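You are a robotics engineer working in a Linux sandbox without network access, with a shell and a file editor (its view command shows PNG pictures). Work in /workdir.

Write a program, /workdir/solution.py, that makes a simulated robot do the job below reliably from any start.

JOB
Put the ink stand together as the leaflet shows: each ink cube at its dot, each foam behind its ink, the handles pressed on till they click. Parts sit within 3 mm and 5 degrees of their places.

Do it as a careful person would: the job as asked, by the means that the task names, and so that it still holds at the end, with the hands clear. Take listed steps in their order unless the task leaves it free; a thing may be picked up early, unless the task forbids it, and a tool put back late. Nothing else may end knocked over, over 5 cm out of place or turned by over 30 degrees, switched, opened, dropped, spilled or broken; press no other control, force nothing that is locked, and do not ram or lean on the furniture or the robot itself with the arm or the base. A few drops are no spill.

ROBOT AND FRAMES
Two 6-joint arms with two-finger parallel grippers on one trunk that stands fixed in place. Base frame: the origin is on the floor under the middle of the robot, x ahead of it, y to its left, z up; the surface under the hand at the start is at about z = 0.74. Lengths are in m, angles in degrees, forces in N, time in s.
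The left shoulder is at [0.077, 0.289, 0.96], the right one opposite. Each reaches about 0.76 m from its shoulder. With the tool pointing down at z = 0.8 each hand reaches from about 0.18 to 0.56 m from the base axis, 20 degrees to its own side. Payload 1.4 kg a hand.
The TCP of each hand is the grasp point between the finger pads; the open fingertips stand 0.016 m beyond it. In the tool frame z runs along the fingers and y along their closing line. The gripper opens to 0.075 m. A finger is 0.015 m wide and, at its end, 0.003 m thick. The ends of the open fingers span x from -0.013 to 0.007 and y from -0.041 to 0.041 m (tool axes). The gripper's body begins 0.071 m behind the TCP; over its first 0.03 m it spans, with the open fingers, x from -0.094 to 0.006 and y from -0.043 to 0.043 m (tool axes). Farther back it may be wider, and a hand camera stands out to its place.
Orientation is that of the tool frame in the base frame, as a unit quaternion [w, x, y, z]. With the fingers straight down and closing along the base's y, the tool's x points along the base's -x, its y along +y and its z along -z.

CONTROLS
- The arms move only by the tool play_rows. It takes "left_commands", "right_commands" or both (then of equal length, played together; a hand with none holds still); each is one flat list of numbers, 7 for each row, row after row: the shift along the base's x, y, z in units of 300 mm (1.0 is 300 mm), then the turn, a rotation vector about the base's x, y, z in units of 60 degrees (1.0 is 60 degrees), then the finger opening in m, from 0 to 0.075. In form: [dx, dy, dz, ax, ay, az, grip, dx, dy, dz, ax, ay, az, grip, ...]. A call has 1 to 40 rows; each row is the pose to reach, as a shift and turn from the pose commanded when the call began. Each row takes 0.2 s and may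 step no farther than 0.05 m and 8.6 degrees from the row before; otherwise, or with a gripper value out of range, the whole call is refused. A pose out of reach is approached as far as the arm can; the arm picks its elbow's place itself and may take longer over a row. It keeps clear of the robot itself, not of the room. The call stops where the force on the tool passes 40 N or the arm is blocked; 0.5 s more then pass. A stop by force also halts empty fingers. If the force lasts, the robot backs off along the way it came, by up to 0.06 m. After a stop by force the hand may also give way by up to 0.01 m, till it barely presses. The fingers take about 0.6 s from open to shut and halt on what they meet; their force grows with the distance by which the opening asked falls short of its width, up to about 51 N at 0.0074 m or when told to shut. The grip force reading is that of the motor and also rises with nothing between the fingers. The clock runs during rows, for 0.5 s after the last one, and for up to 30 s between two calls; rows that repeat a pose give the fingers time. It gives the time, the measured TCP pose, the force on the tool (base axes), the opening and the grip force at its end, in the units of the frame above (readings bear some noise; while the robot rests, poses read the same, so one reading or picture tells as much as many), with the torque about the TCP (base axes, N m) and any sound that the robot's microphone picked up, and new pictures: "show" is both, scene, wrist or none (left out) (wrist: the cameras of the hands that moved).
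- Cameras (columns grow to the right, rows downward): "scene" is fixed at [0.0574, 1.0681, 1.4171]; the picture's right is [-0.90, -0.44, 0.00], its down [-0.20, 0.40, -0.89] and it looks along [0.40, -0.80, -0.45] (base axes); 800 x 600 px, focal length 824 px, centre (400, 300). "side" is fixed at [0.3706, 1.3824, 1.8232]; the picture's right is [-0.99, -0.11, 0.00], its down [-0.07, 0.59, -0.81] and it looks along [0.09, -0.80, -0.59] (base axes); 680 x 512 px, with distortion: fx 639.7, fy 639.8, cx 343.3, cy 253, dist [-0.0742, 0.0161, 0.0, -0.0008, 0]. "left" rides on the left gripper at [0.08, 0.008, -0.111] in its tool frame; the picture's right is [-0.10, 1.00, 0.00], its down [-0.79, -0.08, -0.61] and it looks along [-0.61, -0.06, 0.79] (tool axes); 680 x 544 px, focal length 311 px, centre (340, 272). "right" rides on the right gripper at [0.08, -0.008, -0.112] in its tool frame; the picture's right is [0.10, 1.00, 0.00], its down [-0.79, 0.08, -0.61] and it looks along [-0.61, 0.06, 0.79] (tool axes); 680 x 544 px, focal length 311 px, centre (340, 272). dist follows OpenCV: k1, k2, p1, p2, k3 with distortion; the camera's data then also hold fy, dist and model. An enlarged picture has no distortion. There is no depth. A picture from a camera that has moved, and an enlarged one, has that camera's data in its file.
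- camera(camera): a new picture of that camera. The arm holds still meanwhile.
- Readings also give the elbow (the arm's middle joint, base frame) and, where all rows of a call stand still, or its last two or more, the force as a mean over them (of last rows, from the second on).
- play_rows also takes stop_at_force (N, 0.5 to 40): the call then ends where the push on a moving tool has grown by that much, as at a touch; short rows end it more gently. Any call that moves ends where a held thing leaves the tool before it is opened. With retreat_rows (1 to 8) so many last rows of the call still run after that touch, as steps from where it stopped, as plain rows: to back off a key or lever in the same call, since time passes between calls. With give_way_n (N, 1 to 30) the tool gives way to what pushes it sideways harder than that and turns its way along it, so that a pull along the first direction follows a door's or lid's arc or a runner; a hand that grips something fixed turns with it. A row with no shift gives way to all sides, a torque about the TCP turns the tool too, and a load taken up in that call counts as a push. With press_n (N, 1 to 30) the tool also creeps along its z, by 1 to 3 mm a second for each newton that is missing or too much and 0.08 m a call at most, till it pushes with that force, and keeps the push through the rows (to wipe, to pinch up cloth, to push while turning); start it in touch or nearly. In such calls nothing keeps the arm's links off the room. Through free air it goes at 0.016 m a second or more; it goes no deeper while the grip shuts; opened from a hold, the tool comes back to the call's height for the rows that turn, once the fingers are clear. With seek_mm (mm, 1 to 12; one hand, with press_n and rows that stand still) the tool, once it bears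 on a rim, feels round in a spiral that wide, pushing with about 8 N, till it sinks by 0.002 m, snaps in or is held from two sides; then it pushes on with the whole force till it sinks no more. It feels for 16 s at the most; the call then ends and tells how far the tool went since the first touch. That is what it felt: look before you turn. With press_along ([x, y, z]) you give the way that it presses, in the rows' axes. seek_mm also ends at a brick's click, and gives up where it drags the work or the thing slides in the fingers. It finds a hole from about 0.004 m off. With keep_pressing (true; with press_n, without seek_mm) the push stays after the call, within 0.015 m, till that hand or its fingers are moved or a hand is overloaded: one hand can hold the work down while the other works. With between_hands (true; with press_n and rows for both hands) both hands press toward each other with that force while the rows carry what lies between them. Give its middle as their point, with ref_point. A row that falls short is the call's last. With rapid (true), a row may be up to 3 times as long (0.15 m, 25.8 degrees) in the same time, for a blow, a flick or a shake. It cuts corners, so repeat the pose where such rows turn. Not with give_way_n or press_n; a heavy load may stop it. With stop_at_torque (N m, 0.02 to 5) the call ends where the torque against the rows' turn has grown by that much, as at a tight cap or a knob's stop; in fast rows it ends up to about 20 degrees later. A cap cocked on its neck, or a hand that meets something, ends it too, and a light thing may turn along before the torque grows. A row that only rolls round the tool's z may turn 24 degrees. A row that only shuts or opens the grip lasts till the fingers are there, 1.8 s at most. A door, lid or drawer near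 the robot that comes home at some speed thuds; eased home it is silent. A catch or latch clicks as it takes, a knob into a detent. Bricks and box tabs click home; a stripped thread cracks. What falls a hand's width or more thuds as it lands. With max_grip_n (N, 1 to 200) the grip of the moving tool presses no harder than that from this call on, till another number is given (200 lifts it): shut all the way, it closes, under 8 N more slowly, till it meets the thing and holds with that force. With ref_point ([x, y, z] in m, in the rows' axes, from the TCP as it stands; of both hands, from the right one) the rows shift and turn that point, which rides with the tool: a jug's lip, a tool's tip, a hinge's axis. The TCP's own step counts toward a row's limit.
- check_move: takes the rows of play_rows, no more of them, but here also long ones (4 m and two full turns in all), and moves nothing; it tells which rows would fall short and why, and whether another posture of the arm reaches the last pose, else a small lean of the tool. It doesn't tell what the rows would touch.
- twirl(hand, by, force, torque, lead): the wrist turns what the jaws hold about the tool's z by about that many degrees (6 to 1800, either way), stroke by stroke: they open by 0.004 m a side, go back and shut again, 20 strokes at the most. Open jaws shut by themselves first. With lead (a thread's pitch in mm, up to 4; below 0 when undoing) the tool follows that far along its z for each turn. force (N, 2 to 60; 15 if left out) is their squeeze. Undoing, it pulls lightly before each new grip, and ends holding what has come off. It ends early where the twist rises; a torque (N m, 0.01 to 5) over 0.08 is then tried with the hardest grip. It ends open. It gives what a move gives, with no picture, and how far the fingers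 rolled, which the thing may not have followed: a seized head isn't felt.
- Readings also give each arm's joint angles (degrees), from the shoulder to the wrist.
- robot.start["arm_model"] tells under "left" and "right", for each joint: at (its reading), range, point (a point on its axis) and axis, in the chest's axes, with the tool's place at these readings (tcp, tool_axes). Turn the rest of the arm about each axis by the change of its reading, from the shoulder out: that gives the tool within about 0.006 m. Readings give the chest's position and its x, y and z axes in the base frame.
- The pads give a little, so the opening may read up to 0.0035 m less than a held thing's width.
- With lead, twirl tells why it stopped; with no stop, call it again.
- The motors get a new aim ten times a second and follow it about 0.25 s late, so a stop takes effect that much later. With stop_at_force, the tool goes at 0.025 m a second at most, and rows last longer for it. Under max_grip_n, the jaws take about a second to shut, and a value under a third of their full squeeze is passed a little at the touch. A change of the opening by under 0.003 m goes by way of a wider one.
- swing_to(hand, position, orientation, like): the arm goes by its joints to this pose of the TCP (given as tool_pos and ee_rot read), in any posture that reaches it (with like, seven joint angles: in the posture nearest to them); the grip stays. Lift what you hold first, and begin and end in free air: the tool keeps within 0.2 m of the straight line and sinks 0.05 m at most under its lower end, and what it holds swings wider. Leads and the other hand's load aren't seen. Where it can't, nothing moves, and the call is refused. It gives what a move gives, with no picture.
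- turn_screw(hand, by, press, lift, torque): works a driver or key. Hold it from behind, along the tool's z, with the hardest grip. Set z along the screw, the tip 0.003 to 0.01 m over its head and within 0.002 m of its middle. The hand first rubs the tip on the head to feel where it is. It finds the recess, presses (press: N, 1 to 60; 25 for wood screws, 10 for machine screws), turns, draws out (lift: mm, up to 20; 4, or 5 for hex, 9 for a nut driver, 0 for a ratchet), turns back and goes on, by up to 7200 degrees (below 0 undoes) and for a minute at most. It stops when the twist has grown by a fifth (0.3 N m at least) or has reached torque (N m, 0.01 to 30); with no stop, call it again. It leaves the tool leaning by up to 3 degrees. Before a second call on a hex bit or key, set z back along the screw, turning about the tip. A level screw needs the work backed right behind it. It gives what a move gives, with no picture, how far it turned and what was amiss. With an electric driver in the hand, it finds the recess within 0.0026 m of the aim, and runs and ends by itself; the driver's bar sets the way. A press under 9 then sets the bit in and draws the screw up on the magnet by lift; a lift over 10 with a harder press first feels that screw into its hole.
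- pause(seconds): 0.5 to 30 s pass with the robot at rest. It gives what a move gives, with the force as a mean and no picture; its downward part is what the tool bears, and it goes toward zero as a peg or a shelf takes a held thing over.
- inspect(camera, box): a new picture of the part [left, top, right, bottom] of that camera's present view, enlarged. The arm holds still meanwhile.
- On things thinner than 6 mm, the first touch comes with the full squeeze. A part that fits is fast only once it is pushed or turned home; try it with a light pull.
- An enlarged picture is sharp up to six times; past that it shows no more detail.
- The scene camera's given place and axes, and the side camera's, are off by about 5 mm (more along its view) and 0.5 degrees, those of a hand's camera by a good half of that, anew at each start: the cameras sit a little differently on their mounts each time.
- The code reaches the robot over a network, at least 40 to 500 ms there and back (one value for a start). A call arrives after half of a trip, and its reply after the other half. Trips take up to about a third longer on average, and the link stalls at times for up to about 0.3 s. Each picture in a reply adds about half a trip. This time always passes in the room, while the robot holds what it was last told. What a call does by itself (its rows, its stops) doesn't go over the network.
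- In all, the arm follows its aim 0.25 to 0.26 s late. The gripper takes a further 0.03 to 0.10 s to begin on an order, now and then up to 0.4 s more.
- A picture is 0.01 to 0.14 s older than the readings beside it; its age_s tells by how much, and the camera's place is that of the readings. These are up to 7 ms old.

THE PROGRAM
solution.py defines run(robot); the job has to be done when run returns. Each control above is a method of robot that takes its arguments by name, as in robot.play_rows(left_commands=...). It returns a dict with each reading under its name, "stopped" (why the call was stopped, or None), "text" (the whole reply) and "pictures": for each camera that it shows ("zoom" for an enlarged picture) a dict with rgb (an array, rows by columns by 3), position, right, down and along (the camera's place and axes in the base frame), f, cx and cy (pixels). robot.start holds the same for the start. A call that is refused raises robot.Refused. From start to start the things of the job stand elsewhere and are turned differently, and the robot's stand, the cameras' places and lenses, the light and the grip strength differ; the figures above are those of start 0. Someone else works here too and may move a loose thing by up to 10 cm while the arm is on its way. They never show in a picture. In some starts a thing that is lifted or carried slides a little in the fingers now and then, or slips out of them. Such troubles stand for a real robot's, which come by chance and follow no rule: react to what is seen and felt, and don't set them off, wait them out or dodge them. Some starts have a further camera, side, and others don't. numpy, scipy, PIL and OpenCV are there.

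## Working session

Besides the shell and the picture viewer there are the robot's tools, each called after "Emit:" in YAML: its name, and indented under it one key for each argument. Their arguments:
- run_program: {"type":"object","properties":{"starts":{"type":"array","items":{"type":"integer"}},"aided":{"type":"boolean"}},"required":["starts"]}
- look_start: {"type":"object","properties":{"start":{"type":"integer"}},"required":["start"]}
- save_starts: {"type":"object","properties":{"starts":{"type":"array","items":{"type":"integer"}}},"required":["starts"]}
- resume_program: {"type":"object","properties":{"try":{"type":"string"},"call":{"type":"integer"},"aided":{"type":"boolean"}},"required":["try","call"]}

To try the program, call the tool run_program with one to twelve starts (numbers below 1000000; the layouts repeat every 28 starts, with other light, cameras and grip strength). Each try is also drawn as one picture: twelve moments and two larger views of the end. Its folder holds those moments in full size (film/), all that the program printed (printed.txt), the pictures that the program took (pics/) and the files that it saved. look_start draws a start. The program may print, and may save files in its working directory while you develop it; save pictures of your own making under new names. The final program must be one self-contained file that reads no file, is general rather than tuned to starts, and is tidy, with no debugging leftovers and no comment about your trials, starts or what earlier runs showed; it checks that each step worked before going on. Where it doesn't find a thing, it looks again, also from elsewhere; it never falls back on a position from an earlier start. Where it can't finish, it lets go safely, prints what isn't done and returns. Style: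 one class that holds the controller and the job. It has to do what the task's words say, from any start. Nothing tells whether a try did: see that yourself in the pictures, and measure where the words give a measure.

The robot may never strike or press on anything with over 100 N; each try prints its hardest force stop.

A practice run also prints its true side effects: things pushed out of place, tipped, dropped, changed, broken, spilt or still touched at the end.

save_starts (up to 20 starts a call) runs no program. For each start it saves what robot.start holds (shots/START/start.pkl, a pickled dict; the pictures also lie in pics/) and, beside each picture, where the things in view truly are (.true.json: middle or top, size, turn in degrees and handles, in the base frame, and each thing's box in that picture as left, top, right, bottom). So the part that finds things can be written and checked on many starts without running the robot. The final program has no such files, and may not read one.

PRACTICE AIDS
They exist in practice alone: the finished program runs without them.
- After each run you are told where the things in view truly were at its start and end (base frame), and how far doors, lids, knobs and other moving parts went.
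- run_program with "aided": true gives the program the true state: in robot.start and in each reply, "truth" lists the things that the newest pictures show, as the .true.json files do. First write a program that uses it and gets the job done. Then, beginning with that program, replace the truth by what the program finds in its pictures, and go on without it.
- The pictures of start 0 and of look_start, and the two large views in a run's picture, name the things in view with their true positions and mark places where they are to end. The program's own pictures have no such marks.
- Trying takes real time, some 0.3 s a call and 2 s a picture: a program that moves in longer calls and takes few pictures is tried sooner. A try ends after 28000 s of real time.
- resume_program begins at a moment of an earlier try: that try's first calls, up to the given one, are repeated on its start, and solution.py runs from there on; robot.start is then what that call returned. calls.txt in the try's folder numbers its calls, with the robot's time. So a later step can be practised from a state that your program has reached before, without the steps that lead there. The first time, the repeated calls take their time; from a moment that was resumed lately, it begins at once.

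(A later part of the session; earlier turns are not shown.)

```bash
cd /workdir; ls; ls dev; wc -l dev/*.py; ls runs | tail -5; cat dev/build.sh
```

```text
__pycache__
dev
pics
runs
shots
solution.py
start0
ba.pkl
ba.py
base.py
build.sh
cams15.pkl
e1.py
e2.py
e3.py
err_006_start2.pkl
err_006_start7.pkl
fit.py
geo.py
job.py
kin.py
kit.py
m1.py
model.py
mont.py
probe.py
replay.py
sh.sh
t1.py
t10.py
t11.py
t12.py
t13.py
t14.py
t2.py
t3.py
t4.py
t5.py
t6.py
t7.py
t8.py
t9.py
x1.py
x2.py
x3.py
x4.py
    52 dev/ba.py
    35 dev/base.py
    36 dev/e1.py
    35 dev/e2.py
    20 dev/e3.py
   202 dev/fit.py
   295 dev/geo.py
   604 dev/job.py
    45 dev/kin.py
    69 dev/kit.py
    19 dev/m1.py
   202 dev/model.py
    11 dev/mont.py
    56 dev/probe.py
    11 dev/replay.py
     8 dev/t1.py
    14 dev/t10.py
    14 dev/t11.py
    12 dev/t12.py
    18 dev/t13.py
    10 dev/t14.py
    12 dev/t2.py
    13 dev/t3.py
    14 dev/t4.py
    26 dev/t5.py
    13 dev/t6.py
    35 dev/t7.py
    35 dev/t8.py
    10 dev/t9.py
     5 dev/x1.py
    24 dev/x2.py
     2 dev/x3.py
    31 dev/x4.py
  1988 total
011_start26
011_start8
012_start11
013_start0
014_start0
#!/bin/bash
cd /workdir/dev
python3 - "$@" <<'PY'
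import sys,re
out=''
for f in ['geo.py','fit.py','model.py','job.py']+sys.argv[1:]:
    s=open(f).read()
    s=re.sub(r'^from (geo|fit|model|job) import \*\n+','',s)
    out+=('\n\n' if out else '')+s
open('../solution.py','w').write(out)
PY
python3 -m py_compile ../solution.py
```

```bash
cd /workdir/dev; cat geo.py fit.py
```

```text
import itertools
from types import SimpleNamespace as Record

import cv2
import numpy as np
from scipy.optimize import least_squares
from scipy.spatial import ConvexHull
from scipy.spatial.transform import Rotation

MM = 0.001
X, Y, Z = np.eye(3)


# ---------------------------------------------------------------- poses (4 x 4)

def frame(position=(0, 0, 0), yaw=0.0, pitch=0.0, roll=0.0):
    pose = np.eye(4)
    pose[:3, :3] = Rotation.from_euler("ZYX", [yaw, pitch, roll], degrees=True).as_matrix()
    pose[:3, 3] = position
    return pose


def inv(pose):
    out = np.eye(4)
    out[:3, :3] = pose[:3, :3].T
    out[:3, 3] = -pose[:3, :3].T @ pose[:3, 3]
    return out


def apply(pose, points):
    return np.asarray(points) @ pose[:3, :3].T + pose[:3, 3]


def shifted(pose, shift):
    out = pose.copy()
    out[:3, 3] += shift
    return out


def step_pose(step):
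    """Pose from a shift and a rotation vector."""
    pose = np.eye(4)
    pose[:3, :3] = Rotation.from_rotvec(step[3:]).as_matrix()
    pose[:3, 3] = step[:3]
    return pose


def pose_step(pose):
    return np.r_[pose[:3, 3], Rotation.from_matrix(pose[:3, :3]).as_rotvec()]


def gap(start, end):
    """Shift and rotation vector from one pose to another, in the outer frame's axes."""
    turn = Rotation.from_matrix(end[:3, :3] @ start[:3, :3].T).as_rotvec()
    return np.r_[end[:3, 3] - start[:3, 3], turn]


def moved(pose, step):
    """The pose after a shift and a turn about its own origin, in the outer frame's axes."""
    out = shifted(pose, step[:3])
    out[:3, :3] = Rotation.from_rotvec(step[3:]).as_matrix() @ pose[:3, :3]
    return out


def yaw_of(pose):
    return np.degrees(np.arctan2(pose[1, 0], pose[0, 0]))


def tilt_of(pose):
    return np.degrees(np.arccos(np.clip(pose[2, 2], -1, 1)))


def unit(vectors):
    return vectors / (np.linalg.norm(vectors, axis=-1, keepdims=True) + 1e-12)


def spread(shift_mm, turn_deg):
    """Standard deviations of a pose, from millimetres and degrees."""
    return np.r_[np.broadcast_to(shift_mm, 3) * MM, np.radians(np.broadcast_to(turn_deg, 3))]


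# ---------------------------------------------------------------- shapes (given in mm)
# A shape has edge samples, samples of its turned sides, and convex solids.
# Edge row: point, tangent, normals of both faces, rounding radius, length, tone.
# Side row: radius, height, radial and upward normal, length, tone.
# Tone: +1 where the shape is darker than what is seen beside it, -1 lighter, 0 either.

def edge_rows(points, tangents, first, second, radius, length, tone):
    rows = np.zeros((len(points), 15))
    rows[:, 0:3], rows[:, 3:6] = np.asarray(points) * MM, tangents
    rows[:, 6:9], rows[:, 9:12] = first, second
    rows[:, 12:] = radius * MM, length * MM, tone
    return rows


def line(start, end, first, second, radius=0.0, tone=0, pitch=3.0):
    start, end = np.array(start, float), np.array(end, float)
    length = np.linalg.norm(end - start)
    count = max(2, round(length / pitch))
    part = (np.arange(count)[:, None] + 0.5) / count
    return edge_rows(start + part * (end - start), unit(end - start), first, second,
                     radius, length / count, tone)


def circle(centre, radius, first, second, tone=0, pitch=2.5):
    """A level circle; the faces' normals are given as (radial, upward)."""
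    count = round(2 * np.pi * radius / pitch)
    angle = 2 * np.pi * np.arange(count) / count
    out = np.c_[np.cos(angle), np.sin(angle), np.zeros(count)]
    return edge_rows(np.array(centre) + radius * out, np.cross(Z, out), first[0] * out + first[1] * Z,
                     second[0] * out + second[1] * Z, 0, pitch / 2, tone)


def solid(points):
    points = np.array(points, float) * MM
    planes = np.unique(ConvexHull(points).equations.round(9), axis=0)
    return Record(points=points, planes=planes)


def shape(edges=(), sides=(), solids=()):
    return Record(edges=np.vstack([np.zeros((0, 15)), *edges]),
                  sides=np.vstack([np.zeros((0, 6)), *sides]), solids=list(solids))


def joined(*shapes):
    return shape([s.edges for s in shapes], [s.sides for s in shapes],
                 [piece for s in shapes for piece in s.solids])


def block(centre, size, radius=0.0, tone=0, pitch=3.0):
    centre, half, axes = np.array(centre, float), np.array(size) / 2, np.eye(3)
    edges = []
    for along, (a, b) in enumerate([(1, 2), (0, 2), (0, 1)]):
        for sign_a, sign_b in itertools.product((-1, 1), repeat=2):
            first, second = sign_a * axes[a], sign_b * axes[b]
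            middle = centre + (first + second) * (half - radius)
            reach = axes[along] * (half - radius - 0.5)
            edges.append(line(middle - reach, middle + reach, first, second, radius, tone, pitch))
    corners = centre + np.array(list(itertools.product((-1, 1), repeat=3))) * half
    return shape(edges, solids=[solid(corners)])


def square_rim(centre, half_x, half_y):
    """The mouth of a rectangular hole in a level face."""
    edges = []
    for out, along, half, reach in ((X, Y, half_x, half_y), (Y, X, half_y, half_x)):
        for sign in (-1, 1):
            middle = np.array(centre) + sign * half * out
            edges.append(line(middle - (reach - 0.7) * along, middle + (reach - 0.7) * along,
                              Z, -sign * out, tone=-1, pitch=2.0))
    return shape(edges)


def turned(profile, pieces, sharp=(), tone=0):
    """A body of revolution from (radius, height) points; pieces are its convex runs."""
    profile = np.array(profile, float)
    run = np.diff(profile, axis=0)
    normals = np.vstack([(0, -1), unit(run)[:, ::-1] * (1, -1), (0, 1)])
    edges, sides = [], []
    for i, (radius, height) in enumerate(profile):
        below, above = normals[i], normals[i + 1]
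        if below[0] * above[1] - below[1] * above[0] > 0:
            ring = circle((0, 0, height), radius, below, above, tone)
            ring[:, 12] = 0 if i in sharp else 0.01 * MM
            edges.append(ring)
    for start, way, normal in zip(profile, run, normals[1:]):
        length = np.linalg.norm(way)
        count = max(1, round(length / 2.0))
        for part in (np.arange(count) + 0.5) / count:
            sides.append([*(start + part * way) * MM, *normal, length / count * MM, tone])
    angle = np.linspace(0, 2 * np.pi, 12, endpoint=False)
    solids = [solid([(r * np.cos(a), r * np.sin(a), h) for r, h in profile[first:last + 1] for a in angle])
              for first, last in pieces]
    return shape(edges, sides, solids)


def outline(form, eye):
    """Points, tangents, outward ways, lengths and tones of the lines that show from eye."""
    e = form.edges
    sight = unit(eye - e[:, :3])
    first, second = (np.sum(e[:, k:k + 3] * sight, 1) > 0.02 for k in (6, 9))
    bulge = e[:, 6:9] + e[:, 9:12]
    out = unit(np.cross(e[:, 3:6], sight))
    crease = first & second
    # Across a crease, "outward" is the way to the steeper of the two faces.
    steep = np.where(np.abs(e[:, 8:9]) < np.abs(e[:, 11:12]), e[:, 6:9], e[:, 9:12])
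    out *= np.sign(np.sum(out * np.where(crease[:, None], steep, bulge), 1, keepdims=True) + 1e-9)
    keep = (first ^ second) | (crease & (e[:, 12] == 0))
    tone = np.where(crease & (e[:, 14] > 0), 0, e[:, 14])
    parts = [np.c_[e[:, :3] + e[:, 12:13] * out, e[:, 3:6], out, e[:, 13], tone][keep]]
    radius, height, radial, upward, length, tone = form.sides.T
    cosine = (radial * radius - upward * (eye[2] - height)) / (radial * np.hypot(*eye[:2]) + 1e-12)
    for sign in (-1, 1):
        angle = np.arctan2(eye[1], eye[0]) + sign * np.arccos(np.clip(cosine, -1, 1))
        c, s = np.cos(angle), np.sin(angle)
        parts.append(np.c_[radius * c, radius * s, height, -upward * c, -upward * s, radial,
                           radial * c, radial * s, upward, length, tone][np.abs(cosine) < 0.9])
    return np.vstack(parts)


def hidden(points, eye, planes, margin):
    """Which points lie behind or in a convex solid grown by margin, as seen from eye."""
    at_eye = planes[:, :3] @ eye + planes[:, 3] - margin
    slope = (points - eye) @ planes[:, :3].T
    with np.errstate(divide="ignore", invalid="ignore"):
        cross = -at_eye / slope
    enter = np.where(slope < 0, cross, 0).max(1)
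    leave = np.where(slope > 0, cross, 1).min(1)
    return np.maximum(enter, 0) < np.minimum(leave, 1)


# ---------------------------------------------------------------- pictures

def project(view, camera, points):
    local = apply(inv(camera), points)
    return local[..., :2] / np.maximum(local[..., 2:], 1e-3) * view.f + view.centre


def ray_hit(view, camera, pixels, height):
    """Where the rays through these pixels meet a level plane."""
    pixels = np.atleast_2d(pixels)
    rays = np.c_[(pixels - view.centre) / view.f, np.ones(len(pixels))] @ camera[:3, :3].T
    return camera[:3, 3] + rays * ((height - camera[2, 3]) / np.minimum(rays[:, 2], -1e-3))[:, None]


def make_view(picture):
    camera = np.eye(4)
    axes = np.array([picture["right"], picture["down"], picture["along"]], float).T
    camera[:3, :3] = Rotation.from_matrix(axes).as_matrix()
    camera[:3, 3] = picture["position"]
    rgb = np.ascontiguousarray(picture["rgb"])
    return Record(rgb=rgb, smooth=cv2.GaussianBlur(rgb.astype(np.float32), (0, 0), 0.8), told=camera,
                  f=float(picture["f"]), centre=np.array([picture["cx"], picture["cy"]]) - 0.5, maps={})


def sample(image, pixels):
    """Bilinear values of an image at an array (n, m, 2) of pixels."""
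    pixels = pixels.astype(np.float32)
    chunks = [cv2.remap(image, pixels[i:i + 30000, :, 0], pixels[i:i + 30000, :, 1], cv2.INTER_LINEAR,
                        borderMode=cv2.BORDER_REPLICATE) for i in range(0, len(pixels), 30000)]
    return np.concatenate(chunks)


def visible_lines(camera, bodies, others):
    """The unhidden outline samples of bodies, in the outer frame, each with its body's index."""
    rows = []
    for index, body in enumerate(bodies):
        part = outline(body.shape, apply(inv(body.pose), camera[:3, 3]))
        turn = body.pose[:3, :3].T
        rows.append(np.c_[apply(body.pose, part[:, :3]), part[:, 3:6] @ turn, part[:, 6:9] @ turn,
                          part[:, 9:], np.full(len(part), index)])
    rows = np.vstack(rows)
    rows = rows[apply(inv(camera), rows[:, :3])[:, 2] > 0.03]
    lifted = rows[:, :3] + 0.7 * MM * unit(camera[:3, 3] - rows[:, :3])
    seen = np.ones(len(rows), bool)
    for index, body in enumerate([*bodies, *others]):
        back = inv(body.pose)
        points, eye = apply(back, lifted), apply(back, camera[:3, 3])
        own = rows[:, 11] == index
        for piece in body.shape.solids:
            if own.any():
                seen[own] &= ~hidden(points[own], eye, piece.planes, -0.9 * MM)
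            test = seen & ~own
            seen[test] &= ~hidden(points[test], eye, piece.planes, body.blind)
    return rows[seen]


def image_lines(view, camera, rows, border=4):
    """The samples that fall in a view, with their pixels and image directions."""
    pixel = project(view, camera, rows[:, :3])
    along = project(view, camera, rows[:, :3] + rows[:, 3:6] * rows[:, 9:10]) - pixel
    length = np.linalg.norm(along, axis=1)
    normal = unit(along)[:, ::-1] * (1, -1)
    outward = project(view, camera, rows[:, :3] + 0.1 * MM * rows[:, 6:9]) - pixel
    normal *= np.sign(np.sum(normal * outward, 1, keepdims=True) + 1e-12)
    size = np.array(view.rgb.shape[1::-1])
    keep = np.all((pixel > border) & (pixel < size - 1 - border), 1) & (length > 0.3)
    return rows[keep], pixel[keep], normal[keep], length[keep]


def edge_offsets(view, pixel, normal, length, tone, reach):
    """The three strongest edges within reach pixels along each normal: offsets and strengths."""
    steps = np.arange(-reach - 2, reach + 3)
    across = pixel[:, None] + steps[None, :, None] * normal[:, None]
    along = (normal[:, ::-1] * (1, -1) * np.clip(length / 3, 0.5, 4)[:, None])[:, None]
    profile = sum(sample(view.smooth, across + k * along) for k in (-1, -0.5, 0, 0.5, 1)) / 5
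    slope = (profile[:, 2:] - profile[:, :-2]) / 2
    power = np.linalg.norm(slope, axis=2)
    left, middle, right = power[:, :-2], power[:, 1:-1], power[:, 2:]
    strength = middle / (profile[:, 2:-2].mean(2) + 25)
    strength *= np.where(tone[:, None] * slope[:, 1:-1].sum(2) < 0, 0.25, 1)
    strength *= (middle > left) & (middle >= right)
    offset = steps[2:-2] + 0.5 * (left - right) / np.minimum(left - 2 * middle + right, -1e-6)
    best = np.argsort(-strength, axis=1)[:, :3]
    return np.take_along_axis(offset, best, 1), np.take_along_axis(strength, best, 1)
from geo import *


def edge_maps(view, blur):
    """For eight directions, how near each pixel lies to an edge that runs that way (0 to 1)."""
    if blur in view.maps:
        return view.maps[blur]
    smooth = cv2.GaussianBlur(view.smooth, (0, 0), 0.8)
    level = smooth.mean(2) + 25
    gx, gy = (cv2.Sobel(smooth, cv2.CV_32F, *order) / 8 for order in ((1, 0), (0, 1)))
    xx, xy, yy = (gx * gx).sum(2), (gx * gy).sum(2), (gy * gy).sum(2)
    maps = []
    for angle in np.arange(8) * np.pi / 8:
        c, s = float(np.cos(angle)), float(np.sin(angle))
        across = np.sqrt(np.maximum(c * c * xx + 2 * c * s * xy + s * s * yy, 0))
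        along = np.sqrt(np.maximum(s * s * xx - 2 * c * s * xy + c * c * yy, 0))
        power = np.maximum(across - 1.2 * along, 0) / level
        power = power ** 2 / (power ** 2 + 0.04 ** 2)
        if blur > 1:
            power = cv2.dilate(power, np.ones((2 * (blur // 2) + 1,) * 2))
        maps.append(cv2.GaussianBlur(power, (0, 0), 0.3 + blur / 2))
    view.maps[blur] = np.pad(np.array(maps), ((0, 0), (1, 1), (1, 1)))
    return view.maps[blur]


def edge_score(maps, pixel, normal):
    """Mean edge evidence of sets of samples; the last but one axis runs over a set."""
    way = np.round(np.arctan2(normal[..., 1], normal[..., 0]) * 8 / np.pi).astype(int) % 8
    column = np.clip(np.round(pixel[..., 0]).astype(int) + 1, 0, maps.shape[2] - 1)
    row = np.clip(np.round(pixel[..., 1]).astype(int) + 1, 0, maps.shape[1] - 1)
    return maps[way, row, column].mean(-1)


def thinned(length, count):
    """Indices of about count samples that lie evenly along the outline in the picture."""
    run = np.cumsum(np.minimum(length, 12))
    return np.unique(np.searchsorted(run, np.linspace(0, run[-1], count, endpoint=False)))


def rough_cameras(view, camera, rows, swing_deg, shift_mm, count):
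    """The best few camera poses near this one that lay the outline on the picture's edges."""
    rows, _, normal, length = image_lines(view, camera, rows)
    if len(rows) < 20:
        return []
    pick = thinned(length, 220)
    local, normal = apply(inv(camera), rows[pick, :3]), normal[pick]
    maps = edge_maps(view, 5)
    swing = np.radians(np.arange(-swing_deg, swing_deg + 0.1, 0.8))
    turns = np.array(list(itertools.product(swing, swing, np.radians([-3, 0, 3]))))
    matrices = Rotation.from_rotvec(turns).as_matrix().astype(np.float32)
    found = []
    for shift in itertools.product(np.array(shift_mm) * MM, repeat=3):
        seen = (local - shift).astype(np.float32) @ matrices
        score = edge_score(maps, seen[..., :2] / seen[..., 2:] * view.f + view.centre, normal)
        found.append((score.max(), camera @ step_pose(np.r_[shift, turns[score.argmax()]])))
    return [pose for _, pose in sorted(found, key=lambda item: -item[0])[:count]]


def fit(views, camera, bodies, others, loose, reaches):
    """Lay the outlines of bodies on the edges in pictures that were taken from one place.

    loose lists what may move: records with body (an index; None for the camera), axes (the frame
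    of its motion), spread (of that motion) and step (the motion to begin with, and the result).
    Bodies that ride go with the camera. Returns the camera, the poses and the support by body.
    """
    for item in loose:
        item.step = item.step.copy()
    prior = np.concatenate([item.spread for item in loose]) ** -2.0
    riding = np.array([body.rides for body in bodies])

    def placed():
        motion = {item.body: item.axes @ step_pose(item.step) @ inv(item.axes) for item in loose}
        carry = motion.get(None, np.eye(4))
        things = [at_pose(body, (carry if body.rides else np.eye(4)) @ motion.get(i, np.eye(4)) @ body.pose)
                  for i, body in enumerate([*bodies, *others])]
        return carry, things[:len(bodies)], things[len(bodies):]

    for reach in reaches:
        carry, now, blockers = placed()
        eye = carry @ camera
        lines = visible_lines(eye, now, blockers)
        slopes, offsets, strengths, scales, owners = [], [], [], [], []
        for view in views:
            rows, pixel, normal, length = image_lines(view, eye, lines)
            if not len(rows):
                continue
            zoom = np.sqrt(view.f / 311)
            offset, strength = edge_offsets(view, pixel, normal, length, rows[:, 10], round(reach * zoom))
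            local = apply(inv(eye), rows[:, :3])
            pull = np.c_[normal, -np.sum(normal * local[:, :2], 1) / local[:, 2]] * view.f / local[:, 2:]
            pull = pull @ eye[:3, :3].T
            owner, columns = rows[:, 11].astype(int), []
            for item in loose:
                if item.body is None:
                    axes, share = carry @ item.axes, -1.0 * ~riding[owner]
                else:
                    axes = (carry if riding[item.body] else np.eye(4)) @ shifted(
                        item.axes, item.axes[:3, :3] @ item.step[:3])
                    share = 1.0 * (owner == item.body)
                lever = np.cross(rows[:, :3] - axes[:3, 3], pull)
                columns.append(np.c_[pull @ axes[:3, :3], lever @ axes[:3, :3]] * share[:, None])
            slopes.append(np.hstack(columns) / zoom)
            offsets.append(offset / zoom)
            strengths.append(strength)
            scales.append(np.clip(length / 6, 0.2, 1))
            owners.append(owner)
        if not slopes:
            return Record(camera=eye, poses=[b.pose for b in now], seen=np.zeros(len(bodies)),
                          support=np.zeros(len(bodies)), covariance=np.diag(1 / prior))
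        slope, offset, strength, scale, owner = (
            np.concatenate(part) for part in (slopes, offsets, strengths, scales, owners))
        trust = strength ** 2 / (strength ** 2 + 0.04 ** 2) * (strength > 0.012)
        state = np.concatenate([item.step for item in loose])
        change = np.zeros(len(state))
        for width in np.array([0.6, 0.45, 0.33, 0.25, 0.25]) * reach:
            miss = offset - (slope @ change)[:, None]
            merit = trust * np.sqrt(strength) / (1 + (miss / width) ** 2)
            chosen = (np.arange(len(miss)), merit.argmax(1))
            weight = scale * trust[chosen] / (1 + (miss[chosen] / width) ** 2) ** 2 / max(0.7, width) ** 2
            normal_matrix = slope.T @ (slope * weight[:, None]) + np.diag(prior)
            change = np.linalg.solve(normal_matrix, slope.T @ (weight * offset[chosen]) - prior * state)
        for k, item in enumerate(loose):
            item.step += change[6 * k:6 * k + 6]
    miss = offset - (slope @ change)[:, None]
    agrees = np.max(trust * (np.abs(miss) < 0.8), 1) > 0.2
    seen = np.bincount(owner, scale, len(bodies))
    carry, now, _ = placed()
    return Record(camera=carry @ camera, poses=[body.pose for body in now], seen=seen,
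                  support=np.bincount(owner, agrees * scale, len(bodies)) / np.maximum(seen, 1e-6),
                  covariance=np.linalg.inv(normal_matrix))


def may_move(body, axes, deviation, step=None):
    return Record(body=body, axes=axes, spread=deviation, step=np.zeros(6) if step is None else step)


def at_pose(item, pose):
    return Record(**{**vars(item), "pose": pose})


def rate_shifts(view, camera, item, others, shifts, blur, count=70):
    """The edge evidence for a body after each of some short shifts."""
    rows, _, normal, length = image_lines(view, camera, visible_lines(camera, [item], others))
    if length.sum() < 60:
        return np.zeros(len(shifts))
    pick = thinned(length, count)
    local = apply(inv(camera), rows[pick, :3]).astype(np.float32)
    local = local + (shifts @ camera[:3, :3]).astype(np.float32)[:, None]
    pixel = local[..., :2] / np.maximum(local[..., 2:], 1e-3) * np.float32(view.f) + view.centre.astype(np.float32)
    return edge_score(edge_maps(view, blur), pixel, normal[pick])


def grid(first, second, reach, pitch):
    """Shifts that cover a square, spanned by two directions."""
    steps = np.arange(-reach, reach + pitch / 2, pitch)
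    return np.array([a * first + b * second for a in steps for b in steps])


def likely_poses(view, camera, item, others, seeds, shifts, blur, count, samples=70):
    """The best few distinct poses of a body among the shifts of some seed poses."""
    rated = []
    for seed in seeds:
        score = rate_shifts(view, camera, at_pose(item, seed), others, shifts, blur, samples)
        rated.append((score.max(), shifted(seed, shifts[score.argmax()])))
    best = []
    for score, pose in sorted(rated, key=lambda entry: -entry[0]):
        steps = [gap(pose, other) for other in best]
        if score > 0.2 and all(np.linalg.norm(s[:3]) > 6 * MM or np.linalg.norm(s[3:]) > 0.35 for s in steps):
            best.append(pose)
        if len(best) == count:
            break
    return best


def fit_body(views, camera, item, others, deviation, reaches=(5, 3, 2)):
    """Lay one body on the edges in pictures whose camera is known."""
    axes = frame(item.pose[:3, 3])
    result = fit(views, camera, [item], others, [may_move(0, axes, deviation)], reaches)
    return Record(pose=result.poses[0], support=result.support[0], seen=result.seen[0])


def colour_at(view, camera, points, others):
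    """The median colour at those of some points that are in view; None if too few are."""
    pixel = project(view, camera, points)
    keep = np.all((pixel > 1) & (pixel < np.array(view.rgb.shape[1::-1]) - 2), 1)
    for item in others:
        back = inv(item.pose)
        for piece in item.shape.solids:
            keep &= ~hidden(apply(back, points), apply(back, camera[:3, 3]), piece.planes, item.blind)
    if keep.mean() < 0.5:
        return None
    return np.median(sample(view.smooth, pixel[None, keep])[0], axis=0)


def hue_of(colour):
    red, green, blue = colour
    return np.degrees(np.arctan2(np.sqrt(3) * (green - blue), 2 * red - green - blue)) % 360


def is_inky(colour):
    """Whether a colour lies between green and blue, unlike the wood and the table."""
    return colour is not None and (colour[1:].max() - colour[0]) / (colour.max() + 10) > 0.17
```

```bash
cd /workdir/dev; cat model.py
```

```text
from fit import *


# ---------------------------------------------------------------- the kit, as the leaflet shows it (mm)

TABLE = 0.74
BOARD_TOP = TABLE + 9 * MM
BASE_TOP = BOARD_TOP + 22 * MM
ROW = (-60, 0, 60)
SIDES = (-102, 102)
POCKET_X, POCKET_DEPTH, DOT_X, SLOT_X = -32, 10, -60, 35
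TENON, SHOULDER, BAR_HEIGHT, WELL_DEPTH, FOAM_HEIGHT = 12, 57, 12, 4.5, 15
# Where the board's holders and rests carry the tall and the long parts.
HOMES = {"upright": [(-2, 200, -20), (-2, 280, -20)], "bar": [(113, 232, -12)]}

# The base and the board have their origin in the top of the base's middle, the parts in their foot.
SHAPES = {
    "base": joined(
        block((0, 0, -11), (140, 240, 22), tone=1, pitch=5),
        *[square_rim((POCKET_X, y, 0), 16.8, 16.8) for y in ROW],
        *[square_rim((SLOT_X, y, 0), 15.5, 6.5) for y in SIDES],
        shape([circle((DOT_X, y, 0.1), 7.1, (0, 1), (0, 1), pitch=2) for y in ROW])),
    "board": block((73, 0, -26.5), (310, 720, 9), radius=1.5, pitch=12),
    "stops": joined(
        *[block((x, y, -15), (70, 32, 14)) for x, y, _ in HOMES["upright"]],
        *[block((113, 232 + y, -17), (70, 8, 10)) for y in (-70, 70)],
        *[shape(solids=block((x, 0, -17.5), (8.5, 80, 9)).solids) for x in (-76.2, 76.2)],
        *[shape(solids=block((0, y, -17.5), (70, 8.5, 9)).solids) for y in (-126.2, 126.2)]),
    "cube": joined(
        block((0, 0, 6.5), (32, 32, 13), 2.0), block((0, 0, 17.5), (32, 32, 9), 2.0),
        shape([circle((0, 0, 22.1), radius, (0, 1), (0, 1), pitch=2) for radius in (5.9, 9.1)])),
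    "upright": joined(
        block((0, 0, 34.5), (50, 12, 45), 0.9),
        block((0, 0, 6.5), (30, 12, 13), 0.9), block((0, 0, 62.5), (30, 12, 13), 0.9)),
    "bar": joined(
        block((0, 0, 6), (54, 240, BAR_HEIGHT), tone=1, pitch=4),
        *[square_rim((0, y, BAR_HEIGHT), 15.5, 6.6) for y in SIDES],
        shape([circle((0, y, BAR_HEIGHT), 17.2, (0, 1), (-1, 0), tone=-1) for y in ROW])),
    "foam": turned([(15.85, 0), (15.85, FOAM_HEIGHT)], [(0, 1)], sharp=(0, 1)),
    "handle": turned([(15, 0), (15, 9), (13.5, 11), (5.6, 11.01), (5.6, 16), (7, 19), (6.1, 21.6),
                      (10.2, 37.2), (10.2, 56.3), (7.5, 63)], [(0, 2), (3, 6), (6, 9)]),
}


def finger_shape(side):
    """One finger in the tool's axes, with its inner face at y = 0."""
    def at(*points):
        return np.array(points, float) * (1, side, 1)

    tip = at(*[(x, y, 16.3) for x in (-4, 6.5) for y in (0, 3)])
    knee = at(*[(x, y, -7) for x in (-24, 6.5) for y in (0, 7.3)])
    root = at(*[(x, y, z) for x, z in ((-60, -48), (6.5, -48), (6.5, -71), (-94, -71)) for y in (0, 24)])
    outer = [at((6.5, 3.53, 13), (6.5, 6.75, -5)), at((6.5, 7.88, -11), (6.5, 19.26, -38))]
    inner = [at((-6.32, 0, 12), (-15.22, 0, 2)), at((-18.11, 0, -2), (-31.39, 0, -24))]
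    edges = [line(*ends, X, side * Y, tone=1, pitch=2) for ends in outer]
    edges += [line(*ends, -side * Y, unit(Z - X), tone=1, pitch=2) for ends in inner]
    edges += [line(*at((6.5, 0.7, 16), (6.5, 2.5, 16)), X, Z, tone=1, pitch=0.6)]
    return shape(edges, solids=[solid(np.vstack([tip, knee])), solid(np.vstack([knee, root]))])


FINGERS = {side: finger_shape(side) for side in (-1, 1)}
PALM = shape(solids=block((-44, 0, -130), (104, 100, 146)).solids)
HAND_CAMERA = shape(solids=block((58, 0, -120), (100, 50, 44)).solids)


def body(kind, pose, blind=0.5 * MM, rides=False):
    return Record(kind=kind, shape=SHAPES[kind], pose=pose, blind=blind, rides=rides)


def gripper(tool, opening):
    """The two fingers and the palm."""
    fingers = [Record(shape=FINGERS[side], pose=tool @ frame(side * opening / 2 * Y), blind=2.0 * MM, rides=True)
               for side in (-1, 1)]
    return [*fingers, Record(shape=PALM, pose=tool, blind=2.0 * MM, rides=True)]


def placed_solids(bodies):
    """The convex solids of bodies in the outer frame: corners, planes and a bounding box each."""
    out = []
    for item in bodies:
        for piece in item.shape.solids:
            points, normals = apply(item.pose, piece.points), piece.planes[:, :3] @ item.pose[:3, :3].T
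            out.append(Record(points=points, normals=normals, low=points.min(0), high=points.max(0),
                              levels=piece.planes[:, 3] - normals @ item.pose[:3, 3]))
    return out


def clearance(firsts, seconds, enough=0.03):
    """A lower bound of the distance between two sets of placed solids, up to enough."""
    least = enough
    if not seconds:
        return least
    low, high = np.array([b.low for b in seconds]), np.array([b.high for b in seconds])
    for a in firsts:
        boxes = np.maximum(low - a.high, a.low - high).max(1)
        for index in np.flatnonzero(boxes < least):
            b = seconds[index]
            least = min(least, max(boxes[index], (b.points @ a.normals.T + a.levels).min(0).max(),
                                   (a.points @ b.normals.T + b.levels).min(0).max()))
    return least


# ---------------------------------------------------------------- arms

def arm_geometry(model, chest):
    """Lengths, joint zeros and ranges of an arm, from the robot's own model of it."""
    used = [0, 1, 3, 4, 5, 6]
    point, axis = np.array(model["point"])[used] + chest, unit(np.array(model["axis"])[used])
    tool = frame(np.array(model["tcp"]) + chest)
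    tool[:3, :3] = Rotation.from_matrix(np.array(model["tool_axes"]).T).as_matrix()
    wrist = point[5] + axis[5] * np.dot(point[4] - point[5], axis[5])
    upper, fore, link = np.linalg.norm(np.diff([*point[1:4], wrist], axis=0), axis=1)
    arm = Record(foot=np.r_[point[0, :2], point[1, 2]], offset=np.linalg.norm((point[1] - point[0])[:2]),
                 upper=upper, fore=fore, link=link, wrist=apply(inv(tool), wrist), zero=np.zeros(6),
                 sign=np.ones(6), limits=np.array(model["range"], float)[used])
    arm.sign = np.sign(np.sum(posture(arm, tool).jacobian[3:].T * axis, 1))
    arm.zero = np.array(model["at"])[used] - posture(arm, tool).joints
    arm.limits[2, 0] = arm.zero[2] + LEAST_BEND
    return arm


LEAST_BEND = 24.0


def posture(arm, tool):
    """Joint angles for a tool pose, their least distance from a limit, and the Jacobian."""
    wrist, along = apply(tool, arm.wrist), tool[:3, 2]
    out = unit((wrist - arm.foot) * (1, 1, 0))
    side = np.array([-out[1], out[0], 0])
    link = unit(along - np.dot(along, side) * side)
    shoulder, knuckle = arm.foot + arm.offset * out, wrist - arm.link * link
    span = knuckle - shoulder
    cosine = (span @ span - arm.upper ** 2 - arm.fore ** 2) / (2 * arm.upper * arm.fore)
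    bend = np.arccos(np.clip(cosine, -1, 1))
    rise = np.arctan2(span @ out, span[2]) - np.arctan2(arm.fore * np.sin(bend),
                                                        arm.upper + arm.fore * np.cos(bend))
    elbow = shoulder + arm.upper * (np.sin(rise) * out + np.cos(rise) * Z)
    hinge = np.dot(link, out) * Z - link[2] * out
    angles = [-np.arctan2(out[1], out[0]), rise, bend, np.arctan2(link @ out, link[2]) % (2 * np.pi) - rise - bend,
              np.arcsin(np.clip(along @ side, -1, 1)), np.arctan2(-tool[:3, 1] @ hinge, -tool[:3, 0] @ hinge)]
    joints = np.degrees(angles) * arm.sign + arm.zero
    margin = np.minimum(joints - arm.limits[:, 0], arm.limits[:, 1] - joints).min() - 100 * max(cosine - 1, 0)
    axes = np.array([-Z, side, side, side, hinge, -along]) * arm.sign[:, None]
    levers = tool[:3, 3] - np.array([arm.foot, shoulder, elbow, knuckle, wrist, wrist])
    return Record(joints=joints, margin=margin, side=side, jacobian=np.c_[np.cross(axes, levers), axes].T)


def tool_at(arm, joints):
    turn, rise, bend, nod, tilt, roll = (joints - arm.zero) * arm.sign
    return (frame(arm.foot, -turn) @ frame(arm.offset * X, 0, rise) @ frame(arm.upper * Z, 0, bend)
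            @ frame(arm.fore * Z, 0, nod) @ frame(arm.link * Z, 0, 0, -tilt) @ frame(yaw=-roll) @ frame(-arm.wrist))


def within_reach(arm, tool, margin=8.0):
    """The pose, leaning as much farther outward as the arm needs to reach it with a margin."""
    outward = np.r_[0, 0, 0, -posture(arm, tool).side]
    options = [moved(tool, outward * np.radians(lean)) for lean in range(0, 50, 2)]
    return max(options, key=lambda pose: min(posture(arm, pose).margin, margin))


def eased(between, pace):
    """Poses between(0 < part <= 1) that start and end gently, at most pace m apart."""
    marks = [between(part) for part in np.linspace(0, 1, 9)]
    steps = np.array([gap(a, b) for a, b in zip(marks, marks[1:])])
    longest = max(np.linalg.norm(steps[:, :3], axis=1).max(), 0.27 * np.linalg.norm(steps[:, 3:], axis=1).max())
    count = int(np.ceil(1.5 * 8 * longest / pace + 1e-6))
    parts = np.arange(1, count + 1) / count
    return [between(part) for part in parts ** 2 * (3 - 2 * parts)]


def straight(start, end, pace=0.03):
    step = gap(start, end)
    return eased(lambda part: moved(start, part * step), pace)


def swung(arm, start, end, pace=0.034):
    first, last = posture(arm, start).joints, posture(arm, end).joints
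    return eased(lambda part: tool_at(arm, first + part * (last - first)), pace)[:-1] + [end]


def distance(first, second):
    """How far apart two poses are, counting a turn as the way of a point 0.15 m off."""
    step = gap(first, second)
    return np.linalg.norm(np.r_[step[:3], 0.15 * step[3:]])


def error_terms(arm, tool):
    """How each likely cause of error puts the tool off its reading, by one standard deviation.

    The causes are the joints' zeros, their sag, the seat of the hand and the seat of the arm.
    """
    jacobian = posture(arm, tool).jacobian
    hand = np.kron(np.eye(2), tool[:3, :3])
    seat = np.eye(6)
    seat[:3, 3:] = np.cross(np.eye(3), tool[:3, 3] - arm.foot).T
    return np.hstack([jacobian * np.radians(2), jacobian * jacobian[2] * np.radians(2),
                      hand * spread(6, 2.5), seat * spread((15, 15, 6), 1.2)])


def pointing(position, yaw=0.0, lean=0.0):
    """A tool pose with the fingers down, leaning by so many degrees toward the yaw's direction."""
    return frame(position, yaw, 180 - lean)
```

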